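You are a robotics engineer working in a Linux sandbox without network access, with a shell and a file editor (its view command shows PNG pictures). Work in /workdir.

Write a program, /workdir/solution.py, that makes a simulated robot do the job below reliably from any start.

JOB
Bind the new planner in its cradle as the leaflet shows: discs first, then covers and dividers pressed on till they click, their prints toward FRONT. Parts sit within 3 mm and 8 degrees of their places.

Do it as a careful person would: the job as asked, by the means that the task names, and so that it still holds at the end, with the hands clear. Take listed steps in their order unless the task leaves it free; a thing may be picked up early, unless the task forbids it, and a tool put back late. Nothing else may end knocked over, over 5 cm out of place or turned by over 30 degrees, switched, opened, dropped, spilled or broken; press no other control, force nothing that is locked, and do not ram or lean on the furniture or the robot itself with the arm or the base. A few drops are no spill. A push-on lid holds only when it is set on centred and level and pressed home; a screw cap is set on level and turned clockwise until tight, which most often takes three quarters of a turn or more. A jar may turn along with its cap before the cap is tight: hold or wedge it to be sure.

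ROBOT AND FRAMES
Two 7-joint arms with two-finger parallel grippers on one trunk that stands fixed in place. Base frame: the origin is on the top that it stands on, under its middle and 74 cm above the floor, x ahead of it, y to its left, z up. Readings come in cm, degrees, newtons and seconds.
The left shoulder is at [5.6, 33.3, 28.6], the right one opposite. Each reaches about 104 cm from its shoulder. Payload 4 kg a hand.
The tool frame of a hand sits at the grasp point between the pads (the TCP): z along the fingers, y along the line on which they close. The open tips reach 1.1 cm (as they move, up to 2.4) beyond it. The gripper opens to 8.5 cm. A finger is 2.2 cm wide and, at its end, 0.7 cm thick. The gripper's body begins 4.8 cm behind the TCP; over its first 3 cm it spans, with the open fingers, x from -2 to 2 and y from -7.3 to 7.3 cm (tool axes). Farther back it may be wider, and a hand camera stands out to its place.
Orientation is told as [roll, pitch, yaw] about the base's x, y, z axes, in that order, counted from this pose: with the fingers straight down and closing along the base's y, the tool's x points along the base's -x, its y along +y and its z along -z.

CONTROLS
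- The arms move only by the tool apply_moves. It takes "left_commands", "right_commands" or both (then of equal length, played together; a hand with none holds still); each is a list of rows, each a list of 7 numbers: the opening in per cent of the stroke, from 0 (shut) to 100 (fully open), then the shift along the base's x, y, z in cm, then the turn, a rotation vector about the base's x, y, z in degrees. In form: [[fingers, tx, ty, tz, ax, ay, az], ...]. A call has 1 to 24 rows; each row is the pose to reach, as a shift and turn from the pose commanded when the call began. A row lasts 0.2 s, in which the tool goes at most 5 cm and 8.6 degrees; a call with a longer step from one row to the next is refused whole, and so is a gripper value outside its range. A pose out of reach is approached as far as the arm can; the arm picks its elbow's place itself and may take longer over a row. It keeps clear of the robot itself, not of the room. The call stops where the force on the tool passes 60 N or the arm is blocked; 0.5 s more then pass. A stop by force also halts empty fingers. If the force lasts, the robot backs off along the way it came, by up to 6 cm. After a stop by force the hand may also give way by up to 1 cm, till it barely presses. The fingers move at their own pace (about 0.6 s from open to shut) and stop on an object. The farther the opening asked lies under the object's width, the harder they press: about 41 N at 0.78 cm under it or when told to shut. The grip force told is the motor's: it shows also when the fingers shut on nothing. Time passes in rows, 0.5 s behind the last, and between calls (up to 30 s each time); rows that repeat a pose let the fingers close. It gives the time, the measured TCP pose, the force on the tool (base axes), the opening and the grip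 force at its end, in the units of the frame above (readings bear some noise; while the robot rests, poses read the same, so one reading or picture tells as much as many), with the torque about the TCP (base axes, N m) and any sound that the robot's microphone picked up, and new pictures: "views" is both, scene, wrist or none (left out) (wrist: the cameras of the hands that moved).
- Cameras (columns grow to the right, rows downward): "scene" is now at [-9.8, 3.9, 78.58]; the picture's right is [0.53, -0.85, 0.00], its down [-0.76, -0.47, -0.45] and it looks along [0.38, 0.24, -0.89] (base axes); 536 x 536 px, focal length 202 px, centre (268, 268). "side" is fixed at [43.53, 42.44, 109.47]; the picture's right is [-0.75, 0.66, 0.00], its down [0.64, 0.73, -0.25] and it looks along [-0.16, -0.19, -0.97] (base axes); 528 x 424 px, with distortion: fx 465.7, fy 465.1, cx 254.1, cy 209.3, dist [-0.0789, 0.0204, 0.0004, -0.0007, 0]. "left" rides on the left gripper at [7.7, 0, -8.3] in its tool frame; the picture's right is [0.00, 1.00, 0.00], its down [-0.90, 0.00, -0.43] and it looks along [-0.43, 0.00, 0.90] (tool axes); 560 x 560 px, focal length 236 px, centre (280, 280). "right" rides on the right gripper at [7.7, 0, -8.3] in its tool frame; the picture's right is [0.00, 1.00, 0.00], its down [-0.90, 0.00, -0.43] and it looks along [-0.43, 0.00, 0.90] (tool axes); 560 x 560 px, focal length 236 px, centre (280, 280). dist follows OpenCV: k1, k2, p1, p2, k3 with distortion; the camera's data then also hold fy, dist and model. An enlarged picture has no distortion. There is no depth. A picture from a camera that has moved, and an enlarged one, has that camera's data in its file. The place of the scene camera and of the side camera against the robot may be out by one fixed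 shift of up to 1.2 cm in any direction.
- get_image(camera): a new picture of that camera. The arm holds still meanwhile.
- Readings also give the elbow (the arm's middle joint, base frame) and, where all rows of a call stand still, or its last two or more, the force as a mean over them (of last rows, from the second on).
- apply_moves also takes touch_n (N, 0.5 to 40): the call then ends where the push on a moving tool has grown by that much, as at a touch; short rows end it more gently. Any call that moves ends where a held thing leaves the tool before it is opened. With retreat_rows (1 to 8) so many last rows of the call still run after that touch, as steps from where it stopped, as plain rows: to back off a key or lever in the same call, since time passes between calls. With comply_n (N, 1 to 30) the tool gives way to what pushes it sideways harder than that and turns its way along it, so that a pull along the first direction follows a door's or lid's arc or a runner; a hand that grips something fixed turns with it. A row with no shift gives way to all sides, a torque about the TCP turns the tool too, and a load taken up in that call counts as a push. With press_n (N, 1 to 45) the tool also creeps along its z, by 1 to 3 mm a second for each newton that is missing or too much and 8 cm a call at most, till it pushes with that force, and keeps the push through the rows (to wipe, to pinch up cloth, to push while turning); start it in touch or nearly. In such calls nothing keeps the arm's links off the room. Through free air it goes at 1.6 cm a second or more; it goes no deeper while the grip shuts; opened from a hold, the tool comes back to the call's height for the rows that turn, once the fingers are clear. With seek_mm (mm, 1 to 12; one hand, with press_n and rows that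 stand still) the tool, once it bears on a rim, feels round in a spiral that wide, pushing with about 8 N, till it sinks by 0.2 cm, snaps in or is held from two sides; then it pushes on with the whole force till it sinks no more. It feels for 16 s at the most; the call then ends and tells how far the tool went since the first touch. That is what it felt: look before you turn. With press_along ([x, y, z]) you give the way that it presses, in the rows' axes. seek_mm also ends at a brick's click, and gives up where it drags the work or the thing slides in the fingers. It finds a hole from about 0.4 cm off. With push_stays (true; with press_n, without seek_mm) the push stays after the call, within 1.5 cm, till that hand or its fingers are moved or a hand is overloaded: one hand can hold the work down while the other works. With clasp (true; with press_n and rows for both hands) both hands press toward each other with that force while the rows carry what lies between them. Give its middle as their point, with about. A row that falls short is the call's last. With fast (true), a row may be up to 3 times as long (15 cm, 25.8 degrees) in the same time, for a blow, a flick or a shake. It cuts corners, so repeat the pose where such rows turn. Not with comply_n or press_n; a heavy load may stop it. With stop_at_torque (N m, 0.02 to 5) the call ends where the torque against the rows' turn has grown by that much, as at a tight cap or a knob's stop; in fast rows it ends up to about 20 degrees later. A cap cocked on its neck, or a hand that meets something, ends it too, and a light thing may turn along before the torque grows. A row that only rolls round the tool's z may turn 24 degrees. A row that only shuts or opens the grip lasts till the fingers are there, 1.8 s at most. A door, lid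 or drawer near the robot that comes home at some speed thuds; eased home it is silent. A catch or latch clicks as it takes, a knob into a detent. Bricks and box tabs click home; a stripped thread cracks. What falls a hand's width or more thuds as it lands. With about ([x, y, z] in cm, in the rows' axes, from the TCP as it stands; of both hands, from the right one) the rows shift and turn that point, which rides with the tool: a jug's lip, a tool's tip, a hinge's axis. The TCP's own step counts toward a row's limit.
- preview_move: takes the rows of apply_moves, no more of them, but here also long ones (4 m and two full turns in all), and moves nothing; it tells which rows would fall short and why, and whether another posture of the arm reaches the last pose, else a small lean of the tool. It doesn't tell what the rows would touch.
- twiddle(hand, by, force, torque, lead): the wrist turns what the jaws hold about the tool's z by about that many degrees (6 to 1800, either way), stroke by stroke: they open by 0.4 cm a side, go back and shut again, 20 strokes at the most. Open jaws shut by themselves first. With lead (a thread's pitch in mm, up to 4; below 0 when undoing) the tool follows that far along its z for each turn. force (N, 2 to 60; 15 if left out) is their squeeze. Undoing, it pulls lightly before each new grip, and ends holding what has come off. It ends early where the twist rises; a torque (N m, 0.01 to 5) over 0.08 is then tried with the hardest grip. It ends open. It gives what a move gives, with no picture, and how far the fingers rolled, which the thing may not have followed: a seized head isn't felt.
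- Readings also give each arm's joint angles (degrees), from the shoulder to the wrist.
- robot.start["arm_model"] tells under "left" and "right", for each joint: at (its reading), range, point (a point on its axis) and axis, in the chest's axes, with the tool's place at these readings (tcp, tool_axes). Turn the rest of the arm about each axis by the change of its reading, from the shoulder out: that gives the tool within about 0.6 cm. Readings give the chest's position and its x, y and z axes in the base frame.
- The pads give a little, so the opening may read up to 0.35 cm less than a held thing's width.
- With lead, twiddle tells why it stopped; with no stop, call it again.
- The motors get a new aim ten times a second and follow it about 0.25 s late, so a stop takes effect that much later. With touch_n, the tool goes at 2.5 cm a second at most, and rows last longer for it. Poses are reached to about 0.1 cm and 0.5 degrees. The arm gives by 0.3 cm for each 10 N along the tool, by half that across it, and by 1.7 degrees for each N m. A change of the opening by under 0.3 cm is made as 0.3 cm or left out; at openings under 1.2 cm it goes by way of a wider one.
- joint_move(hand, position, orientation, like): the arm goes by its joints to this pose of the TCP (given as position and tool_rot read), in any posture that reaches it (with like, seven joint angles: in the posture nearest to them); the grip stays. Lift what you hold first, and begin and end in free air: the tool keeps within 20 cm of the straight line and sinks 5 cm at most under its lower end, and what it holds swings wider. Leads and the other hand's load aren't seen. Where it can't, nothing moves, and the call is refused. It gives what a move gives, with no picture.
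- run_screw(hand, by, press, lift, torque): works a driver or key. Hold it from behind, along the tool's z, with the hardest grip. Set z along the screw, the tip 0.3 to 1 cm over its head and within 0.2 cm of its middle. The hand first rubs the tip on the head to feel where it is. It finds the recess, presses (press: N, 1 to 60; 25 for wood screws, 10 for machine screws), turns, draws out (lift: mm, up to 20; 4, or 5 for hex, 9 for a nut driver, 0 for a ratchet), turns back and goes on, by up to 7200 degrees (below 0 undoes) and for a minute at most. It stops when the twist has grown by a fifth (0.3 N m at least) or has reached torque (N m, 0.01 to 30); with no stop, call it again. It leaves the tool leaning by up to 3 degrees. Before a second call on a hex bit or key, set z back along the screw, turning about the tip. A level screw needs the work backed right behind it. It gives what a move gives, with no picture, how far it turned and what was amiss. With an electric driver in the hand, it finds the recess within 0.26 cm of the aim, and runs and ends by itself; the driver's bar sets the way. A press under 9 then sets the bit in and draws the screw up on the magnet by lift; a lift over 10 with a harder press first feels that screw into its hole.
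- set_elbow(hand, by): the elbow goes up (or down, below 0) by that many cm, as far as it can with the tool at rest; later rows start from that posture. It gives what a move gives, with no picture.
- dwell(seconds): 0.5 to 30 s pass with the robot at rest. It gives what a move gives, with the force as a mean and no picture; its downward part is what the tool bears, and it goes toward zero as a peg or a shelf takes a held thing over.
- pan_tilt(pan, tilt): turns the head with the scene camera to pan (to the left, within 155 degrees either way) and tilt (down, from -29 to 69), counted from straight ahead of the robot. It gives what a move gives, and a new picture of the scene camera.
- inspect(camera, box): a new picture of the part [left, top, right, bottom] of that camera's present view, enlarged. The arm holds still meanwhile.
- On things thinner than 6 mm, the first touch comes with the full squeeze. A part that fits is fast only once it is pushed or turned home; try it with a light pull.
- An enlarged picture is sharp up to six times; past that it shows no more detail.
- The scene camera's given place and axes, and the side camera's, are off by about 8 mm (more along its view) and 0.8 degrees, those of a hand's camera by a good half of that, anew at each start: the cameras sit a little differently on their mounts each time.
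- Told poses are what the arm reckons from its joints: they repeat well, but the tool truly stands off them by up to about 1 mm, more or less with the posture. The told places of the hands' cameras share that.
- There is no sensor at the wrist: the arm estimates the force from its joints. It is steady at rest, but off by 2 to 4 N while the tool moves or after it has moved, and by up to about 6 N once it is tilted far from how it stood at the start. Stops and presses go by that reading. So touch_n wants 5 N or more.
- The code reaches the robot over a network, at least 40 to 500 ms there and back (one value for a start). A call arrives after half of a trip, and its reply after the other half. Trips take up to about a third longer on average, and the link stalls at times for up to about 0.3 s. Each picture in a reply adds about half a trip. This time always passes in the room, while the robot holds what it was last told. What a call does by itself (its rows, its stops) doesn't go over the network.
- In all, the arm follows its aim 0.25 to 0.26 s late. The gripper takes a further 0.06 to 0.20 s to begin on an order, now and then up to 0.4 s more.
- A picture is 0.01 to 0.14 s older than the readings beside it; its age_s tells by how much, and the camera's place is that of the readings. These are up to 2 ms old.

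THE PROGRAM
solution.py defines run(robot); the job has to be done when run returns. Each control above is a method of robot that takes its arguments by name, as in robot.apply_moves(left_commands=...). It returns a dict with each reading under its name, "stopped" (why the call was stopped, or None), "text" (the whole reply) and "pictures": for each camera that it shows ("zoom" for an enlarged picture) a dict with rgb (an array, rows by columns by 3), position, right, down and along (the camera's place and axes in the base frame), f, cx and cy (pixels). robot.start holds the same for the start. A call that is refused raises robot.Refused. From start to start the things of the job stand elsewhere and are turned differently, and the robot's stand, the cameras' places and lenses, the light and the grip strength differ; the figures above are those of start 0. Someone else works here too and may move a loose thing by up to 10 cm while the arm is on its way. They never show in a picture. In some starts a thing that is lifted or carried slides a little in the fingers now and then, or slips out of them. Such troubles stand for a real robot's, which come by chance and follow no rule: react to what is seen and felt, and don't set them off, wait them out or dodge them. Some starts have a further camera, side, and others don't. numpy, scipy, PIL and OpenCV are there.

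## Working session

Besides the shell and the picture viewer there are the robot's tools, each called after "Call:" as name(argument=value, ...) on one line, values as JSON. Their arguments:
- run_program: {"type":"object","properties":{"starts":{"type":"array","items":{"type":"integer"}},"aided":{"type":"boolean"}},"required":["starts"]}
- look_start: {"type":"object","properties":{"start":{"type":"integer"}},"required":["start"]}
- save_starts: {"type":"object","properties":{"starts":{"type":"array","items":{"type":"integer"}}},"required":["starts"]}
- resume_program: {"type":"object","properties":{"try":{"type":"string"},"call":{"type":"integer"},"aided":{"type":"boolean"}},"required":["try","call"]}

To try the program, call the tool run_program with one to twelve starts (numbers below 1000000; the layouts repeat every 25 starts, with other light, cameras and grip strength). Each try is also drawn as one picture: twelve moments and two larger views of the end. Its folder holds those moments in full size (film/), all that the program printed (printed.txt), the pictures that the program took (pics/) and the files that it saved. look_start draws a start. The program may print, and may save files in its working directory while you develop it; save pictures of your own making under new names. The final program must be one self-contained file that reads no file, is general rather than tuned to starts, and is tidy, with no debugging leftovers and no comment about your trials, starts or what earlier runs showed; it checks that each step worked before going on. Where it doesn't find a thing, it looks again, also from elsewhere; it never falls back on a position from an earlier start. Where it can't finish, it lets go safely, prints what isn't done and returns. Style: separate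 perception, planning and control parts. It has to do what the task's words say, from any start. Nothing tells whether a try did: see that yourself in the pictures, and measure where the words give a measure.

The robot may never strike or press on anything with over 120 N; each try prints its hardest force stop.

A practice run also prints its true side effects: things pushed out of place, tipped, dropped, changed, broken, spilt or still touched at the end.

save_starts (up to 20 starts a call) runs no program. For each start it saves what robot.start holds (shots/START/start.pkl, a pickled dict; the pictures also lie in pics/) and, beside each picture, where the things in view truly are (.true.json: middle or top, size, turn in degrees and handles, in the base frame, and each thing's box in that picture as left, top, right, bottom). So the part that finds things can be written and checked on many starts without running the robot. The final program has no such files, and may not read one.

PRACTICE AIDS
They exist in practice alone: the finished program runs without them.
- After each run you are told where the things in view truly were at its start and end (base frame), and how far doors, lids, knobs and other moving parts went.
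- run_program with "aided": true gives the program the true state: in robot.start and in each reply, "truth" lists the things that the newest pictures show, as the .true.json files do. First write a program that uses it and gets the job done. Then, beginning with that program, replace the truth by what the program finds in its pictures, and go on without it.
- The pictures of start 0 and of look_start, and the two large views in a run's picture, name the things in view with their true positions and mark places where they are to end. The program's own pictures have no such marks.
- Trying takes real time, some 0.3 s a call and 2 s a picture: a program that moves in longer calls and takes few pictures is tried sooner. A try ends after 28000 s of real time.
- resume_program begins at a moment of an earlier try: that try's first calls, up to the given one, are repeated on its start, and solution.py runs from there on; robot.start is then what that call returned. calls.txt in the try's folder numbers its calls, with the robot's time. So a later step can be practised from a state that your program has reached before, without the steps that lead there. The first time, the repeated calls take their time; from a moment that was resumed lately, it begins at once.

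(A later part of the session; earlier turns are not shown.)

```bash
cd /workdir; wc -l src/*; ls dev; ls | head -40
```

```text
   82 src/a_head.py
  117 src/b_parts.py
  448 src/c_percep.py
  354 src/d_plan.py
  156 src/e_control.py
  441 src/f_job.py
 1598 total
build.sh
e1.py
e2.py
e3.py
e4.py
e5.py
e6.py
e7.py
ed.py
eng.py
evfind.py
geo.py
kin.py
l.sh
lib0.py
lib1.py
lint.py
m.png
m11.npy
mont.py
p1.py
r.sh
res.py
s.py
samples.py
st.sh
summ.py
sweep.py
t1.py
t2.py
t3.py
t4.py
t5.py
t6.py
tr.py
use.py
wrap.py
x1.py
x2.py
x3.py
x4.py
x5.py
x6.py
x7.py
x8.py
x9.py
xdrop.py
__pycache__
dev
pics
runs
shots
solution.py
src
start0
```

```bash
cd /workdir; cat src/a_head.py src/b_parts.py src/c_percep.py
```

```text
"""Binds a disc planner in its cradle: seven discs, then two covers and three dividers.

The arm nearest to the cradle does the work. The other hand's camera watches each sheet go in.
Lengths are in cm, angles in degrees. Every fixture and sheet has its own frame: x toward its
front, y along its length, z up from its foot.
"""
from collections import namedtuple
from contextlib import suppress
from itertools import cycle, product

import cv2
import numpy as np
from scipy.optimize import least_squares, linear_sum_assignment
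from scipy.spatial.transform import Rotation


# ======================================================================================
# Geometry
# ======================================================================================

X, Y, Z = np.eye(3)
FLIPS = np.array([0 * X, 180 * X, 180 * Y, 180 * Z])


def turn(vector):
    """Rotation matrix of a rotation vector."""
    return Rotation.from_rotvec(np.asarray(vector, float), degrees=True).as_matrix()


def turn_vector(matrix):
    return Rotation.from_matrix(matrix).as_rotvec(degrees=True)


def length(vectors):
    return np.linalg.norm(vectors, axis=-1)


def unit(vectors):
    return vectors / np.maximum(length(vectors), 1e-9)[..., None]


def lattice(*axes):
    """All combinations of the given coordinates, one to a row."""
    return np.array(list(product(*map(np.atleast_1d, axes))), float)


class Pose:
    """A rigid placement: axes R (as columns) at the point p."""

    def __init__(self, p=(0, 0, 0), R=np.eye(3)):
        self.p, self.R = np.array(p, float), np.array(R, float)

    def __call__(self, points):
        return np.asarray(points, float) @ self.R.T + self.p

    def __matmul__(self, other):
        return Pose(self(other.p), self.R @ other.R)

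    def __add__(self, shift):
        return Pose(self.p + shift, self.R)

    @property
    def inverse(self):
        return Pose(-self.p @ self.R, self.R.T)

    @property
    def heading(self):
        return np.degrees(np.arctan2(self.R[1, 0], self.R[0, 0]))

    def is_near(self, other, distance, angle):
        return length(self.p - other.p) < distance and length(turn_vector(self.R @ other.R.T)) < angle


def on_table(x, y, heading):
    return Pose((x, y, 0), turn(heading * Z))


def nudge(six):
    """The pose of a shift and a rotation vector."""
    return Pose(six[:3], turn(six[3:]))


# ======================================================================================
# The parts, and what the leaflet asks
# ======================================================================================

def loop(corners):
    corners = np.array(corners, float)
    return list(zip(corners, np.roll(corners, -1, 0)))


def rectangle(x0, x1, y0, y1, z):
    """A level outline, anticlockwise from above where x0 < x1 and y0 < y1."""
    return loop([(x0, y0, z), (x1, y0, z), (x1, y1, z), (x0, y1, z)])


def cut(edges, size=1.3):
    """Edges as short pieces: an array of pieces by two ends by three coordinates."""
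    pieces = []
    for a, b in np.array(edges, float):
        points = np.linspace(a, b, max(1, round(length(b - a) / size)) + 1)
        pieces += zip(points, points[1:])
    return np.array(pieces)


DISC_COLOURS = ("gold", "red", "gold", "red", "gold", "red", "gold")
DISC_RADIUS, DISC_THICKNESS, DISC_FILLET = 2.2, 0.5, 0.15
DISC_BODY = [(-2.1, 2.1, -1.1, 1.1, -0.25, 0.25), (-1.1, 1.1, -2.1, 2.1, -0.25, 0.25)]

# tint and lightness: as measured by the functions of those names. tab: the y of the tab's middle.
# seat: the height of the punched edge once it is bound.
Sheet = namedtuple("Sheet", "name tint lightness patterned half_length shoulder height tab seat")
SHEETS = (  # from the back groove to the one at FRONT
    Sheet("plain cover", (-0.5, 0.3), 4.1, False, 9.3, 12.8, 12.8, None, 4.33),
    Sheet("December divider", (1.05, -0.1), 4.3, False, 8.9, 11.2, 13.1, 5.75, 4.52),
    Sheet("November divider", (0.2, 1.0), 4.7, False, 8.9, 11.15, 13.05, 0.0, 4.55),
    Sheet("October divider", (-0.35, -0.35), 4.6, False, 8.9, 11.2, 13.1, -5.75, 4.52),
    Sheet("floral cover", (-0.3, 0.1), 4.6, True, 9.3, 12.8, 12.8, None, 4.33),
)
SHEET_THICKNESS, TAB_HALF_LENGTH = 0.2, 2.45

# marks: level outlines by which a fixture is spotted, each with the quality that is stronger inside it.
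# edges: those by which it is measured. boxes: the bodies that may hide them.
Fixture = namedtuple("Fixture", "name corners marks edges boxes")

# The cradle: a plate with the FRONT label, two rails with six blocks between them, and a grooved post at each end.
SLOTS = lattice(0, 2.54 * np.arange(-3, 4), 3.4)
GROOVES = 0.635 * np.arange(-2, 3)
POST_TOP = 7.2
POSTS = [(-1.67, 1.67, -10.1, -8.53, 0, POST_TOP), (-1.67, 1.67, 8.53, 10.1, 0, POST_TOP)]
CRADLE_BODY = POSTS + [(-4.13, 4.13, -10.68, 10.68, 0, 1.13), (-3.2, 3.2, -8.5, 8.5, 0, 2.7)]
LABEL = rectangle(3.29, 4.16, -2.98, 2.98, 1.26)
PLATE = rectangle(-4.13, 4.13, -10.68, 10.68, 1.13)
BLOCK_TOPS = [edge for y in 2.54 * np.arange(-2.5, 3) for edge in rectangle(-2.25, 2.25, y - 0.845, y + 0.845, 2.72)]
CRADLE = Fixture(
    "cradle", lattice((-4.3, 4.3), (-10.8, 10.8), (0, POST_TOP)), [("red", 3 * LABEL), ("light", PLATE[:3])],
    LABEL + PLATE + loop([(3.2, -8.5, 2.7), (3.2, 8.5, 2.7), (3.2, 8.5, 1.2), (3.2, -8.5, 1.2)])
    + [((-3.2, -8.5, 2.7), (-3.2, 8.5, 2.7))]
    + [edge for end in (-1, 1) for edge in rectangle(-1.67, 1.67, end * 8.53, end * 10.1, POST_TOP)[1:]]
    + [((x, y, 1.3), (x, y, POST_TOP)) for x in (-1.67, 1.67) for y in (-10.1, -8.53, 8.53, 10.1)],
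    CRADLE_BODY + [(-1.5, 1.5, -9.3, 9.3, 0, 17.5), (-2.2, 2.2, -8, 8, 0, 4.5)])
EMPTY_CRADLE = CRADLE._replace(marks=CRADLE.marks + [("light", BLOCK_TOPS)], edges=CRADLE.edges + BLOCK_TOPS,
                               boxes=CRADLE_BODY)

# The two wooden stands: a board with a holder for each disc, and a rack with a berth for each sheet.
STAND_FLOOR = 0.8
HOLDERS = np.vstack([lattice(4.05, (6.75, 2.25, -2.25, -6.75), 3.0), lattice(-3.95, (4.5, 0, -4.5), 3.0)])
HOLDER_BOXES = [(x - 1.6, x + 1.6, y - 0.81, y + 0.81, 0, 2.0) for x, y, _ in HOLDERS]
BOARD_RIM = rectangle(-8, 8, -10, 10, STAND_FLOOR)
BOARD = Fixture("disc board", lattice((-8, 8), (-10, 10), (0, 5.2)), [("wooden", BOARD_RIM)],
                BOARD_RIM + rectangle(-8, 8, -10, 10, 0), [(-8, 8, -10, 10, 0, STAND_FLOOR)] + HOLDER_BOXES)
BERTHS = 4.2 * np.arange(-2, 3)
RACK_RIM = rectangle(-10.5, 10.5, -10.5, 10.5, STAND_FLOOR)[:3]
RACK_RAILS = [edge for x in BERTHS for y in (-7, 5.75)
              for edge in rectangle(x + 0.26, min(x + 3.94, 9.9), y, y + 1.25, 3.4)]
RACK_BODY = [(-10.5, 10.5, -10.5, 10.5, 0, STAND_FLOOR)] + [(-9.9, 9.9, y, y + 1.25, 0, 3.4) for y in (-7, 5.75)]
RACK = Fixture("cover rack", lattice((-10.5, 10.5), (-10.5, 10.5), (0, 14)), [("wooden", RACK_RIM)],
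               RACK_RIM + rectangle(-10.5, 10.5, -10.5, 10.5, 0) + RACK_RAILS,
               RACK_BODY[:1] + [(x - 0.3, x + 0.2, -9.3, 9.3, 0, 13) for x in BERTHS])

# The hand, in the tool's frame.
CAMERA = Pose((7.68, 0, -8.32), turn(-25.5 * Y) @ turn(90 * Z))
FINGER_HALF_WIDTH = 1.1
TIP_REACH, WIDE_TIP_REACH, OPEN_TIP_REACH = 2.35, 2.1, 1.1  # with the fingers shut, a disc apart, and fully open
NARROW_PADS = lattice((-1, 0, 1), np.linspace(-1.9, 1.9, 7), (TIP_REACH - 0.1, 1, 0, -1.5))
WIDE_PADS = lattice((-1, 0, 1), (-3.5, -2.9, -2.3, 2.3, 2.9, 3.5), (WIDE_TIP_REACH - 0.1, 1, 0, -1.5))
OPEN_PADS = lattice((-1, 0, 1), (-5, -4.3, 4.3, 5), (OPEN_TIP_REACH - 0.1, 0, -1.5))
HAND_BODY = np.vstack([lattice((-1.4, 1.4), (-5.5, -3, 3, 5.5), (-2, -3.5)),
                       lattice((-2, 2), np.linspace(-6.6, 6.6, 9), (-5, -7)),
                       lattice((-4, -2, 0, 2, 4), np.linspace(-4.5, 4.5, 7), np.arange(-24, -8, 1.5)),
                       lattice((6, 8, 10), np.linspace(-4.5, 4.5, 7), (-7.3, -9, -11))])
ARM_BASE = [(-6, 6, -6, 6, 0, 40)]


def pad_outlines(half_gap, reach, rounding):
    """The pieces of the open fingers' outlines that their camera sees, in the tool's frame."""
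    tip = np.array([FINGER_HALF_WIDTH - rounding, half_gap, reach - rounding])
    edges = [((-FINGER_HALF_WIDTH, half_gap, -2.2), (-FINGER_HALF_WIDTH, half_gap, 0.4)),
             ((-0.6, half_gap, reach), (0.6, half_gap, reach)), (tip + 0.1 * Y, tip + 0.62 * Y)]
    points = np.stack([np.linspace(a, b, 11) for a, b in edges])
    pieces = np.stack([points[:, :-1], points[:, 1:]], 2).reshape(-1, 2, 3)
    return np.vstack([pieces, pieces * (1, -1, 1)])


def sheet_outline(sheet):
    """The outline of a sheet's printed face."""
    corners = [(-sheet.half_length, sheet.shoulder), (-sheet.half_length, 0),
               (sheet.half_length, 0), (sheet.half_length, sheet.shoulder)]
    if sheet.tab is not None:
        right, left = sheet.tab + TAB_HALF_LENGTH, sheet.tab - TAB_HALF_LENGTH
        corners += [(right, sheet.shoulder), (right, sheet.height), (left, sheet.height), (left, sheet.shoulder)]
    return loop([(SHEET_THICKNESS / 2, y, z) for y, z in corners])


def about_middle(sheet, change):
    """A change of pose that is told about a sheet's middle, in the sheet's frame."""
    return Pose(sheet.height / 2 * Z) @ change @ Pose(-sheet.height / 2 * Z)


# ======================================================================================
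# Perception
# ======================================================================================

RANDOM = np.random.default_rng(0)


class View:
    """A hand camera's picture, corrected for how the camera sits on its mount and for its white."""

    def __init__(self, picture, mount=Pose(), white=1.0):
        axes = np.array([picture["right"], picture["down"], picture["along"]], float).T
        self.told = Pose(picture["position"], Rotation.from_matrix(axes).as_matrix())
        self.pose = self.told @ mount
        self.rgb = (picture["rgb"] / white).astype(np.float32)
        self.size = np.array(self.rgb.shape[1::-1])
        self.f = picture["f"]
        self.centre = np.array([picture["cx"], picture["cy"]]) - 0.5

    def project(self, points, pose=None):
        local = (pose or self.pose).inverse(points)
        return self.centre + self.f * local[..., :2] / np.maximum(local[..., 2:], 0.1)

    def shows(self, points):
        """Whether points lie in the picture, and short of the part that the fingers fill."""
        local, pixels = self.pose.inverse(points), self.project(points)
        inside = np.all((pixels > 3) & (pixels < self.size - 4), -1)
        return inside & (local[..., 2] > 2) & (local[..., 1] < 0.1 * local[..., 2])

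    def point_at(self, pixels, height):
        """The points at the given height that the pixels show."""
        rays = np.insert(pixels - self.centre, 2, self.f, -1) @ self.pose.R.T
        return self.pose.p + rays * (height - self.pose.p[2]) / np.minimum(rays[..., 2:], -1)

    def free_of(self, things):
        """Which pixels show none of the things, each of which is given by its corners."""
        free = np.ones(self.rgb.shape[:2], np.uint8)
        for corners in things:
            cv2.fillConvexPoly(free, cv2.convexHull(self.project(corners).astype(np.int32)), 0)
        return free

    def colours(self, points):
        return sample(self.rgb, self.project(points))


def sample(image, pixels):
    flat = pixels.reshape(-1, pixels.shape[-2], 2).astype(np.float32)
    values = cv2.remap(image, flat[..., 0], flat[..., 1], cv2.INTER_LINEAR, borderMode=cv2.BORDER_REPLICATE)
    return values.reshape(pixels.shape[:-1] + image.shape[2:])


def tint(rgb):
    """The logarithms of red over green and of green over blue, which shade hardly changes."""
    return -np.diff(np.log(rgb + 6), axis=-1)


def lightness(rgb):
    return np.log(rgb.mean(-1) + 6)


QUALITIES = {"light": lightness, "red": lambda rgb: tint(rgb)[..., 0],
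             "wooden": lambda rgb: np.minimum(tint(rgb).sum(-1), 0.35)}


def hidden(eye, points, boxes):
    """Whether one of the boxes lies between the eye and each point."""
    walls = np.reshape(boxes, (1, -1, 3, 2)) + np.array([0.02, -0.02])
    rays = eye - points + 1e-9
    crossings = (walls - points[:, None, :, None]) / rays[:, None, :, None]
    enter, leave = crossings.min(-1).max(-1), crossings.max(-1).min(-1)
    return ((leave > enter) & (leave > 0) & (enter < 1)).any(1)


def visible(view, fixture, pose):
    """The pieces of a fixture's edges that the view shows, in the fixture's frame."""
    pieces, eye = cut(fixture.edges), pose.inverse(view.pose.p)
    keep = view.shows(pose(pieces)).all(1)
    for share in (0.2, 0.8):
        keep &= ~hidden(eye, share * pieces[:, 0] + (1 - share) * pieces[:, 1], fixture.boxes)
    return pieces[keep]


def find_edges(image, pieces, reach):
    """For each drawn piece: a point on the clearest edge beside it, the normal, and the contrast."""
    middles, spans = pieces.mean(1), pieces[:, 1] - pieces[:, 0]
    normals = unit(spans) @ [[0, 1], [-1, 0]]
    offsets = np.arange(-reach - 2, reach + 2.1, 0.5)
    along = np.linspace(-0.4, 0.4, 9)[:, None, None] * spans[:, None, None]
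    across = offsets[:, None] * normals[:, None, None]
    profiles = np.atleast_3d(sample(image, middles[:, None, None] + along + across).mean(1))
    slopes = length(profiles[:, 4:] + profiles[:, 3:-1] - profiles[:, 1:-3] - profiles[:, :-4]) / 3
    before, here, after, offsets = slopes[:, :-2], slopes[:, 1:-1], slopes[:, 2:], offsets[3:-3]
    peaks = here * ((here > before) & (here >= after))
    best = np.arange(len(pieces)), (np.sqrt(peaks) * np.exp(-(offsets / reach) ** 2)).argmax(1)
    fine = (after - before)[best] / np.maximum((2 * here - before - after)[best], 1e-6)
    return middles + (offsets[best[1]] + np.clip(fine, -1, 1) / 4)[:, None] * normals, normals, peaks[best]


def edge_share(image, pieces):
    """The share of the drawn pieces that lie on an edge of the image."""
    if len(pieces) < 5:
        return 0.0
    marks, _, contrast = find_edges(image, pieces, 3)
    return np.mean(np.exp(-(length(marks - pieces.mean(1)) / 1.5) ** 2) * (contrast > 1.8))


def fit_edges(images, sketch, spread, reaches, start=None):
    """Finds the unknowns at which a model's edges lie on those of the images.

    sketch(unknowns) draws the model's pieces for each image, and spread tells how far from zero
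    each unknown is likely to be. Returns the unknowns and the share of pieces that lie on an edge.
    """
    spread = np.array(spread, float)
    unknowns = np.zeros(len(spread)) if start is None else np.array(start, float)
    if min(map(len, sketch(unknowns))) < 8:
        return unknowns, 0.0

    def misses(values):
        return ((np.concatenate(sketch(values)).mean(1) - marks) * normals).sum(1)

    for reach in reaches:
        found = [find_edges(image, pieces, reach) for image, pieces in zip(images, sketch(unknowns))]
        marks, normals, contrast = map(np.concatenate, zip(*found))
        miss, step = misses(unknowns), np.zeros(len(spread))
        slopes = np.stack([misses(unknowns + d) - miss for d in np.diag(spread / 1000)], 1) * 1000
< truncated lines 325-381 >
...rgb, view.project((pose @ nudge(shift))(pieces[way])))
              for way in (lengthwise, ~lengthwise)]
    return pose @ on_table(*shift[[0, 1, 5]]) if share > 0.72 and min(shares) > 0.45 else None


def refit(view, fixture, pose):
    """A fixture's pose as the arm reckons it in its present posture, or None if it has been moved."""
    pieces = visible(view, fixture, pose)
    shift, share = fit_edges([view.rgb], lambda six: [view.project((pose @ nudge(six))(pieces))],
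                             (0.3, 0.3, 0.1, 0.1, 0.1, 0.6), (8, 6, 4, 3, 3))
    return pose @ on_table(*shift[[0, 1, 5]]) if share > 0.6 and nudge(shift).is_near(Pose(), 0.6, 1) else None


def measure_white(view, cradle):
    """The colour that the camera gives to the white cradle."""
    points = np.vstack([lattice(2.85, np.linspace(-8, 8, 30), 2.7), lattice(1.67, (-9, 9), np.linspace(4, 7, 8))])
    colours = view.colours(cradle(points))
    colours = colours[colours.max(1) <= max(245, np.percentile(colours.max(1), 30))] + 1
    return np.median(colours / colours.mean(1, keepdims=True), 0)


def register(view, fixture, pose):
    """Corrects the view's camera pose by a fixture that it shows. Returns whether that worked."""
    pieces = pose(visible(view, fixture, pose))
    shifts = np.linspace(-1.2, 1.2, 5)
    shift, share = best_fit([view.rgb], lambda six: [view.project(pieces, view.pose @ nudge(six))],
                            (0.7, 0.7, 0.7, 0.6, 0.6, 0.6), (10, 8, 5, 4, 3, 3), lattice(shifts, shifts, 0, 0, 0, 0))
    view.pose = view.pose @ nudge(shift)
    return share > 0.6


def calibrate(views, cradle, finger_view):
    """The cradle's exact pose and the camera's mount, or None.

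    The views, registered to the cradle, differ by a roll of the hand and so tell the tool's axis.
    The view of the open fingers tells the rest.
    """
    seen = [visible(view, EMPTY_CRADLE, cradle) for view in views]

    def sketch(unknowns):
        pose, mount = cradle @ nudge(unknowns[:6]), nudge(unknowns[6:12])
        return ([view.project(pose(pieces), view.told @ mount) for view, pieces in zip(views, seen)]
                + [finger_view.project(pad_outlines(*unknowns[12:] + (4.27, 1.05, 0.15)), CAMERA @ mount)])

    spread = np.array([2, 2, 0.1, 0.2, 0.2, 4, 0.5, 0.5, 0.8, 0.6, 0.6, 0.6, 0.05, 0.05, 0.05])
    registered = np.concatenate([view.project(cradle(pieces)) for view, pieces in zip(views, seen)])
    start = least_squares(lambda unknowns: np.append(0.1 * (np.concatenate(sketch(unknowns)[:-1]) - registered),
                                                     unknowns / spread), 0 * spread).x
    unknowns, share = fit_edges([view.rgb for view in views + [finger_view]], sketch, spread, (10, 8, 5, 3, 3), start)
    return (cradle @ on_table(*unknowns[[0, 1, 5]]), nudge(unknowns[6:12])) if share > 0.6 else None


def disc_masks(rgb):
    """Which of the colours are those of a gold disc, and which those of a red one, whose gloss is pink."""
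    redness, yellowness = np.moveaxis(tint(rgb), -1, 0)
    return {"gold": (yellowness > 0.48) & (redness < 0.4) & (redness > 0),
            "red": (redness > 0.6) | (redness > 0.18) & (yellowness < 0) & (lightness(rgb) > 4.8)}


def read_disc(view, place):
    """The colour of the disc that stands at a place, or None. One that lies there shows its colour beside it too."""
    top = np.array([turn(angle * Y) @ Z for angle in range(-30, 71, 5)]) * (DISC_RADIUS - 0.2)
    masks = disc_masks(view.colours(place(top + lattice(0, (-0.2, 0, 0.2), 0)[:, None])))
    share, colour = max((mask.mean(1).max(), colour) for colour, mask in masks.items())
    drum = [turn(angle * Y) @ (0, y, DISC_RADIUS) for angle in range(0, 360, 10) for y in (-0.8, 0.8)]
    beside = cv2.convexHull(view.project(place(drum)).astype(np.float32))[:, 0]
    return colour if share > 0.55 and disc_masks(sample(view.rgb, beside))[colour].mean() < 0.18 else None


def read_discs(view, pose, centres):
    return [read_disc(view, pose @ Pose(centre)) for centre in centres]


def disc_contour(view, pose):
    """The pieces of a disc's contour in the view. The pose's z is the disc's axis."""
    angles = np.linspace(0, 2 * np.pi, 37)
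    radial = np.stack([np.cos(angles), np.sin(angles), 0 * angles], 1)
    rim = (DISC_RADIUS - DISC_FILLET) * radial
    outward = unit(np.cross(np.cross(Z, radial), pose.inverse(view.pose.p) - rim))
    outward *= np.sign(pose.inverse(view.pose.p)[2])
    points = rim + (DISC_THICKNESS / 2 - DISC_FILLET) * np.tanh(8 * outward) * Z + DISC_FILLET * outward
    pixels = view.project(pose(points))
    return np.stack([pixels[:-1], pixels[1:]], 1)


def spot_strays(view, known):
    """The colour and pixel of each patch that may be a disc, largest first. known: the corners of other things."""
    free, patches = view.free_of(known), []
    for colour, mask in disc_masks(cv2.GaussianBlur(view.rgb, (0, 0), 1)).items():
        _, _, stats, pixels = cv2.connectedComponentsWithStats(mask * free)
        for area, pixel in zip(stats[1:, cv2.CC_STAT_AREA], pixels[1:]):
            point = view.point_at(pixel, 0)
            area = area * (view.pose.inverse(point)[2] / view.f) ** 2
            if 1.5 < area < 45 and -2 < point[0] < 45 and view.shows(point):
                patches.append((area, colour, pixel))
    return [patch[1:] for patch in sorted(patches, key=lambda patch: -patch[0])]


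def fit_stray(views, colour, points):
    """The pose of a disc that lies or leans anyhow near one of the points, with z along its axis; or None."""
    masks = [cv2.GaussianBlur(100 * disc_masks(view.rgb)[colour].astype(np.float32), (0, 0), 3) for view in views]
    face = np.array([turn(angle * Z) @ X * radius for angle in range(0, 360, 15) for radius in (1.2, 2.0)])
    tilts = [np.eye(3)] + [turn(angle * Z) @ turn(tilt * Y) for angle in range(0, 360, 90) for tilt in (35, 75)]
    spread, fits = (1, 1, 1, 25, 25), []
    for guess in (Pose(point, axes) for point in points for axes in tilts):
        def sketch(five):
            return [disc_contour(view, guess @ nudge([*five, 0])) for view in views]

        rough, _ = fit_edges(masks, sketch, spread, (40, 30, 20, 12, 8))
        exact, share = fit_edges([view.rgb for view in views], sketch, spread, (6, 4, 3), rough)
        pose = guess @ nudge([*exact, 0])
        fits.append((pose, share * np.mean([disc_masks(view.colours(pose(face)))[colour] for view in views])))
    pose, score = max(fits, key=lambda fit: fit[1])
    return pose if score > 0.25 else None


def fit_held_disc(view, expected):
    """The pose of a disc that is held across its diameter, on which it may have tipped."""
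    shift, share = best_fit([view.rgb], lambda five: [disc_contour(view, expected @ nudge([*five, 0]))],
                            (0.3, 0.05, 0.3, 2, 12), (12, 8, 5, 3, 3), lattice(0, 0, (-0.3, 0, 0.3), 0, (-12, 0, 12)))
    return expected @ nudge([*shift, 0]) if share > 0.6 else expected


def read_berths(view, rack):
    """The x of each sheet's berth in the full rack, by the strips of their faces that show."""
    looks = []
    for x in BERTHS:
        colours = view.colours(rack(lattice(x + np.linspace(0.5, 1.1, 4), np.linspace(-7, 7, 40), 11.5)))
        looks.append([*np.median(tint(colours), 0), np.median(lightness(colours)), 5 * tint(colours)[:, 0].std()])
    expected = np.array([[*sheet.tint, sheet.lightness, sheet.patterned] for sheet in SHEETS])
    _, order = linear_sum_assignment(expected @ np.transpose(looks), maximize=True)
    return dict(zip(SHEETS, BERTHS[order]))


def face_look(view, pose):
    """The prevailing tint on the face of a sheet at about this pose, and how much it varies."""
    tints = tint(view.colours(pose(lattice(0, np.linspace(-7, 7, 30), np.linspace(3, 9, 15)))))
    return np.median(tints, 0), tints[:, 0].std()


def name_sheet(view, pose):
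    """The sheet whose print the view shows at about this pose."""
    face_tint, variation = face_look(view, pose)
    return min(SHEETS, key=lambda sheet: length(face_tint - sheet.tint) + 0.4 * (sheet.patterned != (variation > 0.18)))


def fit_sheet(view, sheet, pose, cradle):
    """The pose of a sheet that has shifted and turned in its own plane from the given one, or None."""
    pieces = cut(sheet_outline(sheet))
    obstacles = POSTS + [(-DISC_RADIUS, DISC_RADIUS, -8, 8, 0, 5.6)]
    pieces = pieces[view.shows(pose(pieces)).all(1)
                    & ~hidden(cradle.inverse(view.pose.p), (cradle.inverse @ pose)(pieces.mean(1)), obstacles)]
    # At the end nearest to the camera, the edges of the sheets behind crowd that of this one.
    plain = pieces[pieces[..., 1].mean(1) * np.sign(pose.inverse(view.pose.p)[1]) < sheet.half_length - 0.01]

    def moved(unknowns):
        return pose @ about_middle(sheet, nudge([0, *unknowns, 0, 0]))

    likeness = 100 * np.exp(-(length(tint(view.rgb) - face_look(view, pose)[0]) / 0.25) ** 2)
    rough, _ = best_fit([cv2.GaussianBlur(likeness, (0, 0), 1.5)], lambda three: [view.project(moved(three)(pieces))],
                        (1, 1, 6), (14, 10, 6, 4), lattice((-0.8, 0, 0.8), (-1.2, -0.4, 0.4), (-7, 0, 7)))
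    exact, share = fit_edges([view.rgb], lambda three: [view.project(moved(three)(plain))], (1, 1, 6), (4, 3, 3), rough)
    return moved(exact) if share > 0.5 else None


def hue_mask(view, sheet, likeness):
    """Which pixels have about the hue of a sheet's face."""
    tints, hue = tint(cv2.GaussianBlur(view.rgb, (0, 0), 1)), unit(np.array(sheet.tint))
    mask = (length(tints) > 0.1 + 0.3 * length(sheet.tint)) & (unit(tints) @ hue > likeness)
    return cv2.morphologyEx(mask.astype(np.uint8), cv2.MORPH_CLOSE, np.ones((9, 9), np.uint8))


def white_mask(view, cradle):
    """Which pixels on the table are whiter than it is, as the back of the patterned cover is."""
    rgb = cv2.GaussianBlur(view.rgb, (0, 0), 1.5)
    ahead = cradle.inverse(view.point_at(np.indices(view.size).T, 0))[..., 0]
    table = (ahead > -5) & (ahead < 32) & (view.free_of([cradle(CRADLE.corners)]) > 0)
    usual = np.median(rgb[table], 0)
    return table & (length(tint(rgb)) < 0.6 * length(tint(usual))) & (lightness(rgb) > lightness(usual) - 0.3)


def search_sheet(views, masks, sheet, centres):
    """The pose near one of the centres at which the masks fill a sheet's outline and end there; and its score.

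    Of many random poses the best are kept and varied, less and less.
    """
    masks = [np.pad(mask[1:-1, 1:-1].astype(np.float32), 1) for mask in masks]
    pieces = cut(sheet_outline(sheet)) - sheet.height / 2 * Z
    rim, outward = pieces.mean(1), np.cross(unit(pieces[:, 1] - pieces[:, 0]), X)
    turns = Rotation.from_quat(RANDOM.normal(size=(len(centres), 4)))
    for reach in np.geomspace(3, 0.1, 30):
        margin = (0.15 + reach / 2) * outward
        probes = np.stack([rim - margin, 0.6 * rim, rim + margin, rim])[:, None] @ turns.inv().as_matrix()
        probes += centres[:, None]
        filled = np.mean([sample(mask, view.project(probes[:3])) for view, mask in zip(views, masks)], (0, 3))
        scores = (0.8, 0.2, -0.7) @ filled + 0.05 * np.minimum(probes[3, ..., 2].min(1), 0)
        best = np.argsort(-scores)[:50].repeat(16)
        found = Pose(centres[best[0]], turns[best[0]].as_matrix()) @ Pose(-sheet.height / 2 * Z), scores.max()
        steps = RANDOM.normal(0, reach, (len(best), 6)) * RANDOM.random((len(best), 1))
        flips = Rotation.from_rotvec(RANDOM.choice(FLIPS, len(best)), degrees=True)
        centres, turns = centres[best] + steps[:, :3], Rotation.from_rotvec(steps[:, 3:] / 5) * turns[best] * flips
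    return found


def fit_outline(views, sheet, pose):
    """The pose near the given one at which a sheet's outline lies on the views' edges, and the share that does."""
    faces = [cut(sheet_outline(sheet)) * (np.sign(pose.inverse(view.pose.p)[0]), 1, 1) for view in views]

    def sketch(six):
        return [view.project((pose @ about_middle(sheet, nudge(six)))(face)) for view, face in zip(views, faces)]

    shift, share = fit_edges([view.rgb for view in views], sketch, (0.5, 0.5, 0.5, 3, 3, 3), (8, 6, 4, 3, 3))
    return pose @ about_middle(sheet, nudge(shift)), share


def spot_sheet(views, sheet, cradle):
    """The likeliest pose of a sheet that lies or leans anyhow."""
    middle = np.mean([view.pose.p[1] for view in views])
    centres = lattice(np.arange(10, 46, 1.5), middle + np.arange(-30, 30, 1.5), np.arange(0, 15, 2))
    choices, found = [[hue_mask(view, sheet, likeness) for view in views] for likeness in (0.93, 0.8, 0.55)], []
    if sheet.patterned:
        choices += 2 * [[white_mask(view, cradle) for view in views]]
    for masks in choices:
        pose, score = search_sheet(views, masks, sheet, centres)
        pose, share = fit_outline(views, sheet, pose)
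        found.append((pose, score * share))
    return max(found, key=lambda fit: fit[1])[0]


def notch_contrast(view, pose):
    """How much the places of a sheet's notches differ from those beside them."""
    shades = np.log(view.colours(pose(SLOTS * Y + lattice(0, (-0.6, 0, 0.6), 0.8)[:, None])) + 6)
    return np.median(length(np.diff(shades, axis=0)).min(0))


def shows_print(view, sheet, pose):
    """Whether there is ink on the side of a divider's tab, or of a cover, that the view shows."""
    y, half, z = (0, 7, (3, 11)) if sheet.tab is None else (sheet.tab, 1.6, (11.6, 12.4))
    shades = lightness(view.colours(pose(lattice(0, np.linspace(y - half, y + half, 50), np.linspace(*z, 8)))))
    return np.median(shades) - np.percentile(shades, 8) > 0.3


def fit_loose_sheet(views, sheet, rough, last):
    """The exact pose of a sheet that is about at the rough one, though maybe another way round; or None.

    Where two ways round look alike, it is the one that is turned less from the sheet's last pose.
    """
    frontal = max(views, key=lambda view: abs(unit(rough.inverse(view.pose.p) - sheet.height / 2 * Z)[0]))
    fits = []
    for flip in FLIPS:
        pose, share = fit_outline(views, sheet, rough @ about_middle(sheet, Pose(R=turn(flip))))
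        faces_view = pose.inverse(frontal.pose.p)[0] > 0
        print_agrees = sheet is SHEETS[0] or shows_print(frontal, sheet, pose) == faces_view
        notches = min(np.mean([notch_contrast(view, pose) for view in views]), 0.3)
        fits.append((share + 0.1 * print_agrees + 0.5 * notches + 0.01 * np.sum(pose.R * last.R), pose, share))
    _, pose, share = max(fits, key=lambda fit: fit[0])
    return pose if share > 0.55 else None


def find_table_edge(views, cradle):
    """The x of the table's front edge: the one line at its height on which all the views agree."""
    places = cradle.p[0] + np.arange(10, 35, 0.1)
    strip = lattice(places, np.arange(-22, 23), 0).reshape(len(places), -1, 3)
    shades = np.log([view.colours(strip + view.pose.p * Y) + 6 for view in views])
    return places[np.median(length(shades[:, 6:] - shades[:, :-6]), 2).min(0).argmax() + 3]
```

```bash
cd /workdir; sed -n 120,190p src/c_percep.py
```

```text
    for reach in reaches:
        found = [find_edges(image, pieces, reach) for image, pieces in zip(images, sketch(unknowns))]
        marks, normals, contrast = map(np.concatenate, zip(*found))
        miss, step = misses(unknowns), np.zeros(len(spread))
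        slopes = np.stack([misses(unknowns + d) - miss for d in np.diag(spread / 1000)], 1) * 1000
        for scale in reach / np.array([1, 2, 4, 5, 6]):
            weights = np.clip((contrast - 1) / 4, 0, 1) / (1 + ((miss + slopes @ step) / scale) ** 2) ** 2
            step = -np.linalg.solve(slopes.T @ (slopes * weights[:, None]) + np.eye(len(spread)),
                                    slopes.T @ (weights * miss) + unknowns / spread)
        unknowns = unknowns + step * spread
    return unknowns, np.mean([edge_share(image, pieces) for image, pieces in zip(images, sketch(unknowns))])


def best_fit(images, sketch, spread, reaches, starts):
    return max((fit_edges(images, sketch, spread, reaches, start) for start in starts), key=lambda fit: fit[1])


def search_table(view, marks, taken):
    """The place on the table that best shows the marks, at least a hand's span from those taken; and its score."""
    cell, half = 0.3, 52
    ground = np.stack(np.meshgrid(np.arange(0, 54, cell), view.pose.p[1] + np.arange(-66, 66, cell), 0,
                                  indexing="ij"), -1)[:, :, 0]
    allowed = view.shows(ground)
    for point in taken:
        allowed &= length(ground - point) > 14
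    layers = []
    for quality, outlines in marks:
        pieces = cut(outlines)
        level = ground + pieces[0, 0, 2] * Z
        plan = QUALITIES[quality](cv2.GaussianBlur(view.colours(level), (0, 0), 0.5))
        rise = np.stack(np.gradient(plan), -1) * view.shows(level)[..., None]
        layers.append((cv2.GaussianBlur(rise / (length(rise)[..., None] + 0.04), (0, 0), 0.6), pieces))
    best = (None, -1.0)
    for heading in range(-44, 46, 2):
        score = 0
        for rise, pieces in layers:
            turned = on_table(0, 0, heading)(pieces)[..., :2]
            kernel = np.zeros((2 * half + 1, 2 * half + 1, 2), np.float32)
            inward = unit(turned[:, 1] - turned[:, 0]) @ [[0, 1], [-1, 0]]
            np.add.at(kernel, tuple(np.round(turned.mean(1) / cell + half).astype(int).T), inward)
            score += sum(cv2.filter2D(rise[..., k], -1, kernel[..., k], borderType=cv2.BORDER_CONSTANT)
                         for k in (0, 1))
        score = score * allowed / sum(len(pieces) for _, pieces in layers)
        if score.max() > best[1]:
            best = on_table(*ground.reshape(-1, 3)[score.argmax(), :2], heading), score.max()
    return best


def spot(views, fixture, taken=()):
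    """A fixture's rough pose by the view that shows it best, or None."""
    pose, score = max((search_table(view, fixture.marks, taken) for view in views), key=lambda found: found[1])
    return pose if score > 0.3 else None


def fit_fixture(view, fixture, pose):
    """A fixture's exact pose, or None if it isn't near the given one."""
    pieces = visible(view, fixture, pose)
    shifts = np.linspace(-1.6, 1.6, 5)
    shift, share = best_fit([view.rgb], lambda six: [view.project((pose @ nudge(six))(pieces))],
                            (2, 2, 0.1, 0.1, 0.1, 4), (8, 8, 5, 3, 3), lattice(shifts, shifts, 0, 0, 0, 0))
    lengthwise = abs(pieces[:, 1, 1] - pieces[:, 0, 1]) > 0.01
    shares = [edge_share(view.rgb, view.project((pose @ nudge(shift))(pieces[way])))
              for way in (lengthwise, ~lengthwise)]
    return pose @ on_table(*shift[[0, 1, 5]]) if share > 0.72 and min(shares) > 0.45 else None


def refit(view, fixture, pose):
    """A fixture's pose as the arm reckons it in its present posture, or None if it has been moved."""
    pieces = visible(view, fixture, pose)
    shift, share = fit_edges([view.rgb], lambda six: [view.project((pose @ nudge(six))(pieces))],
```

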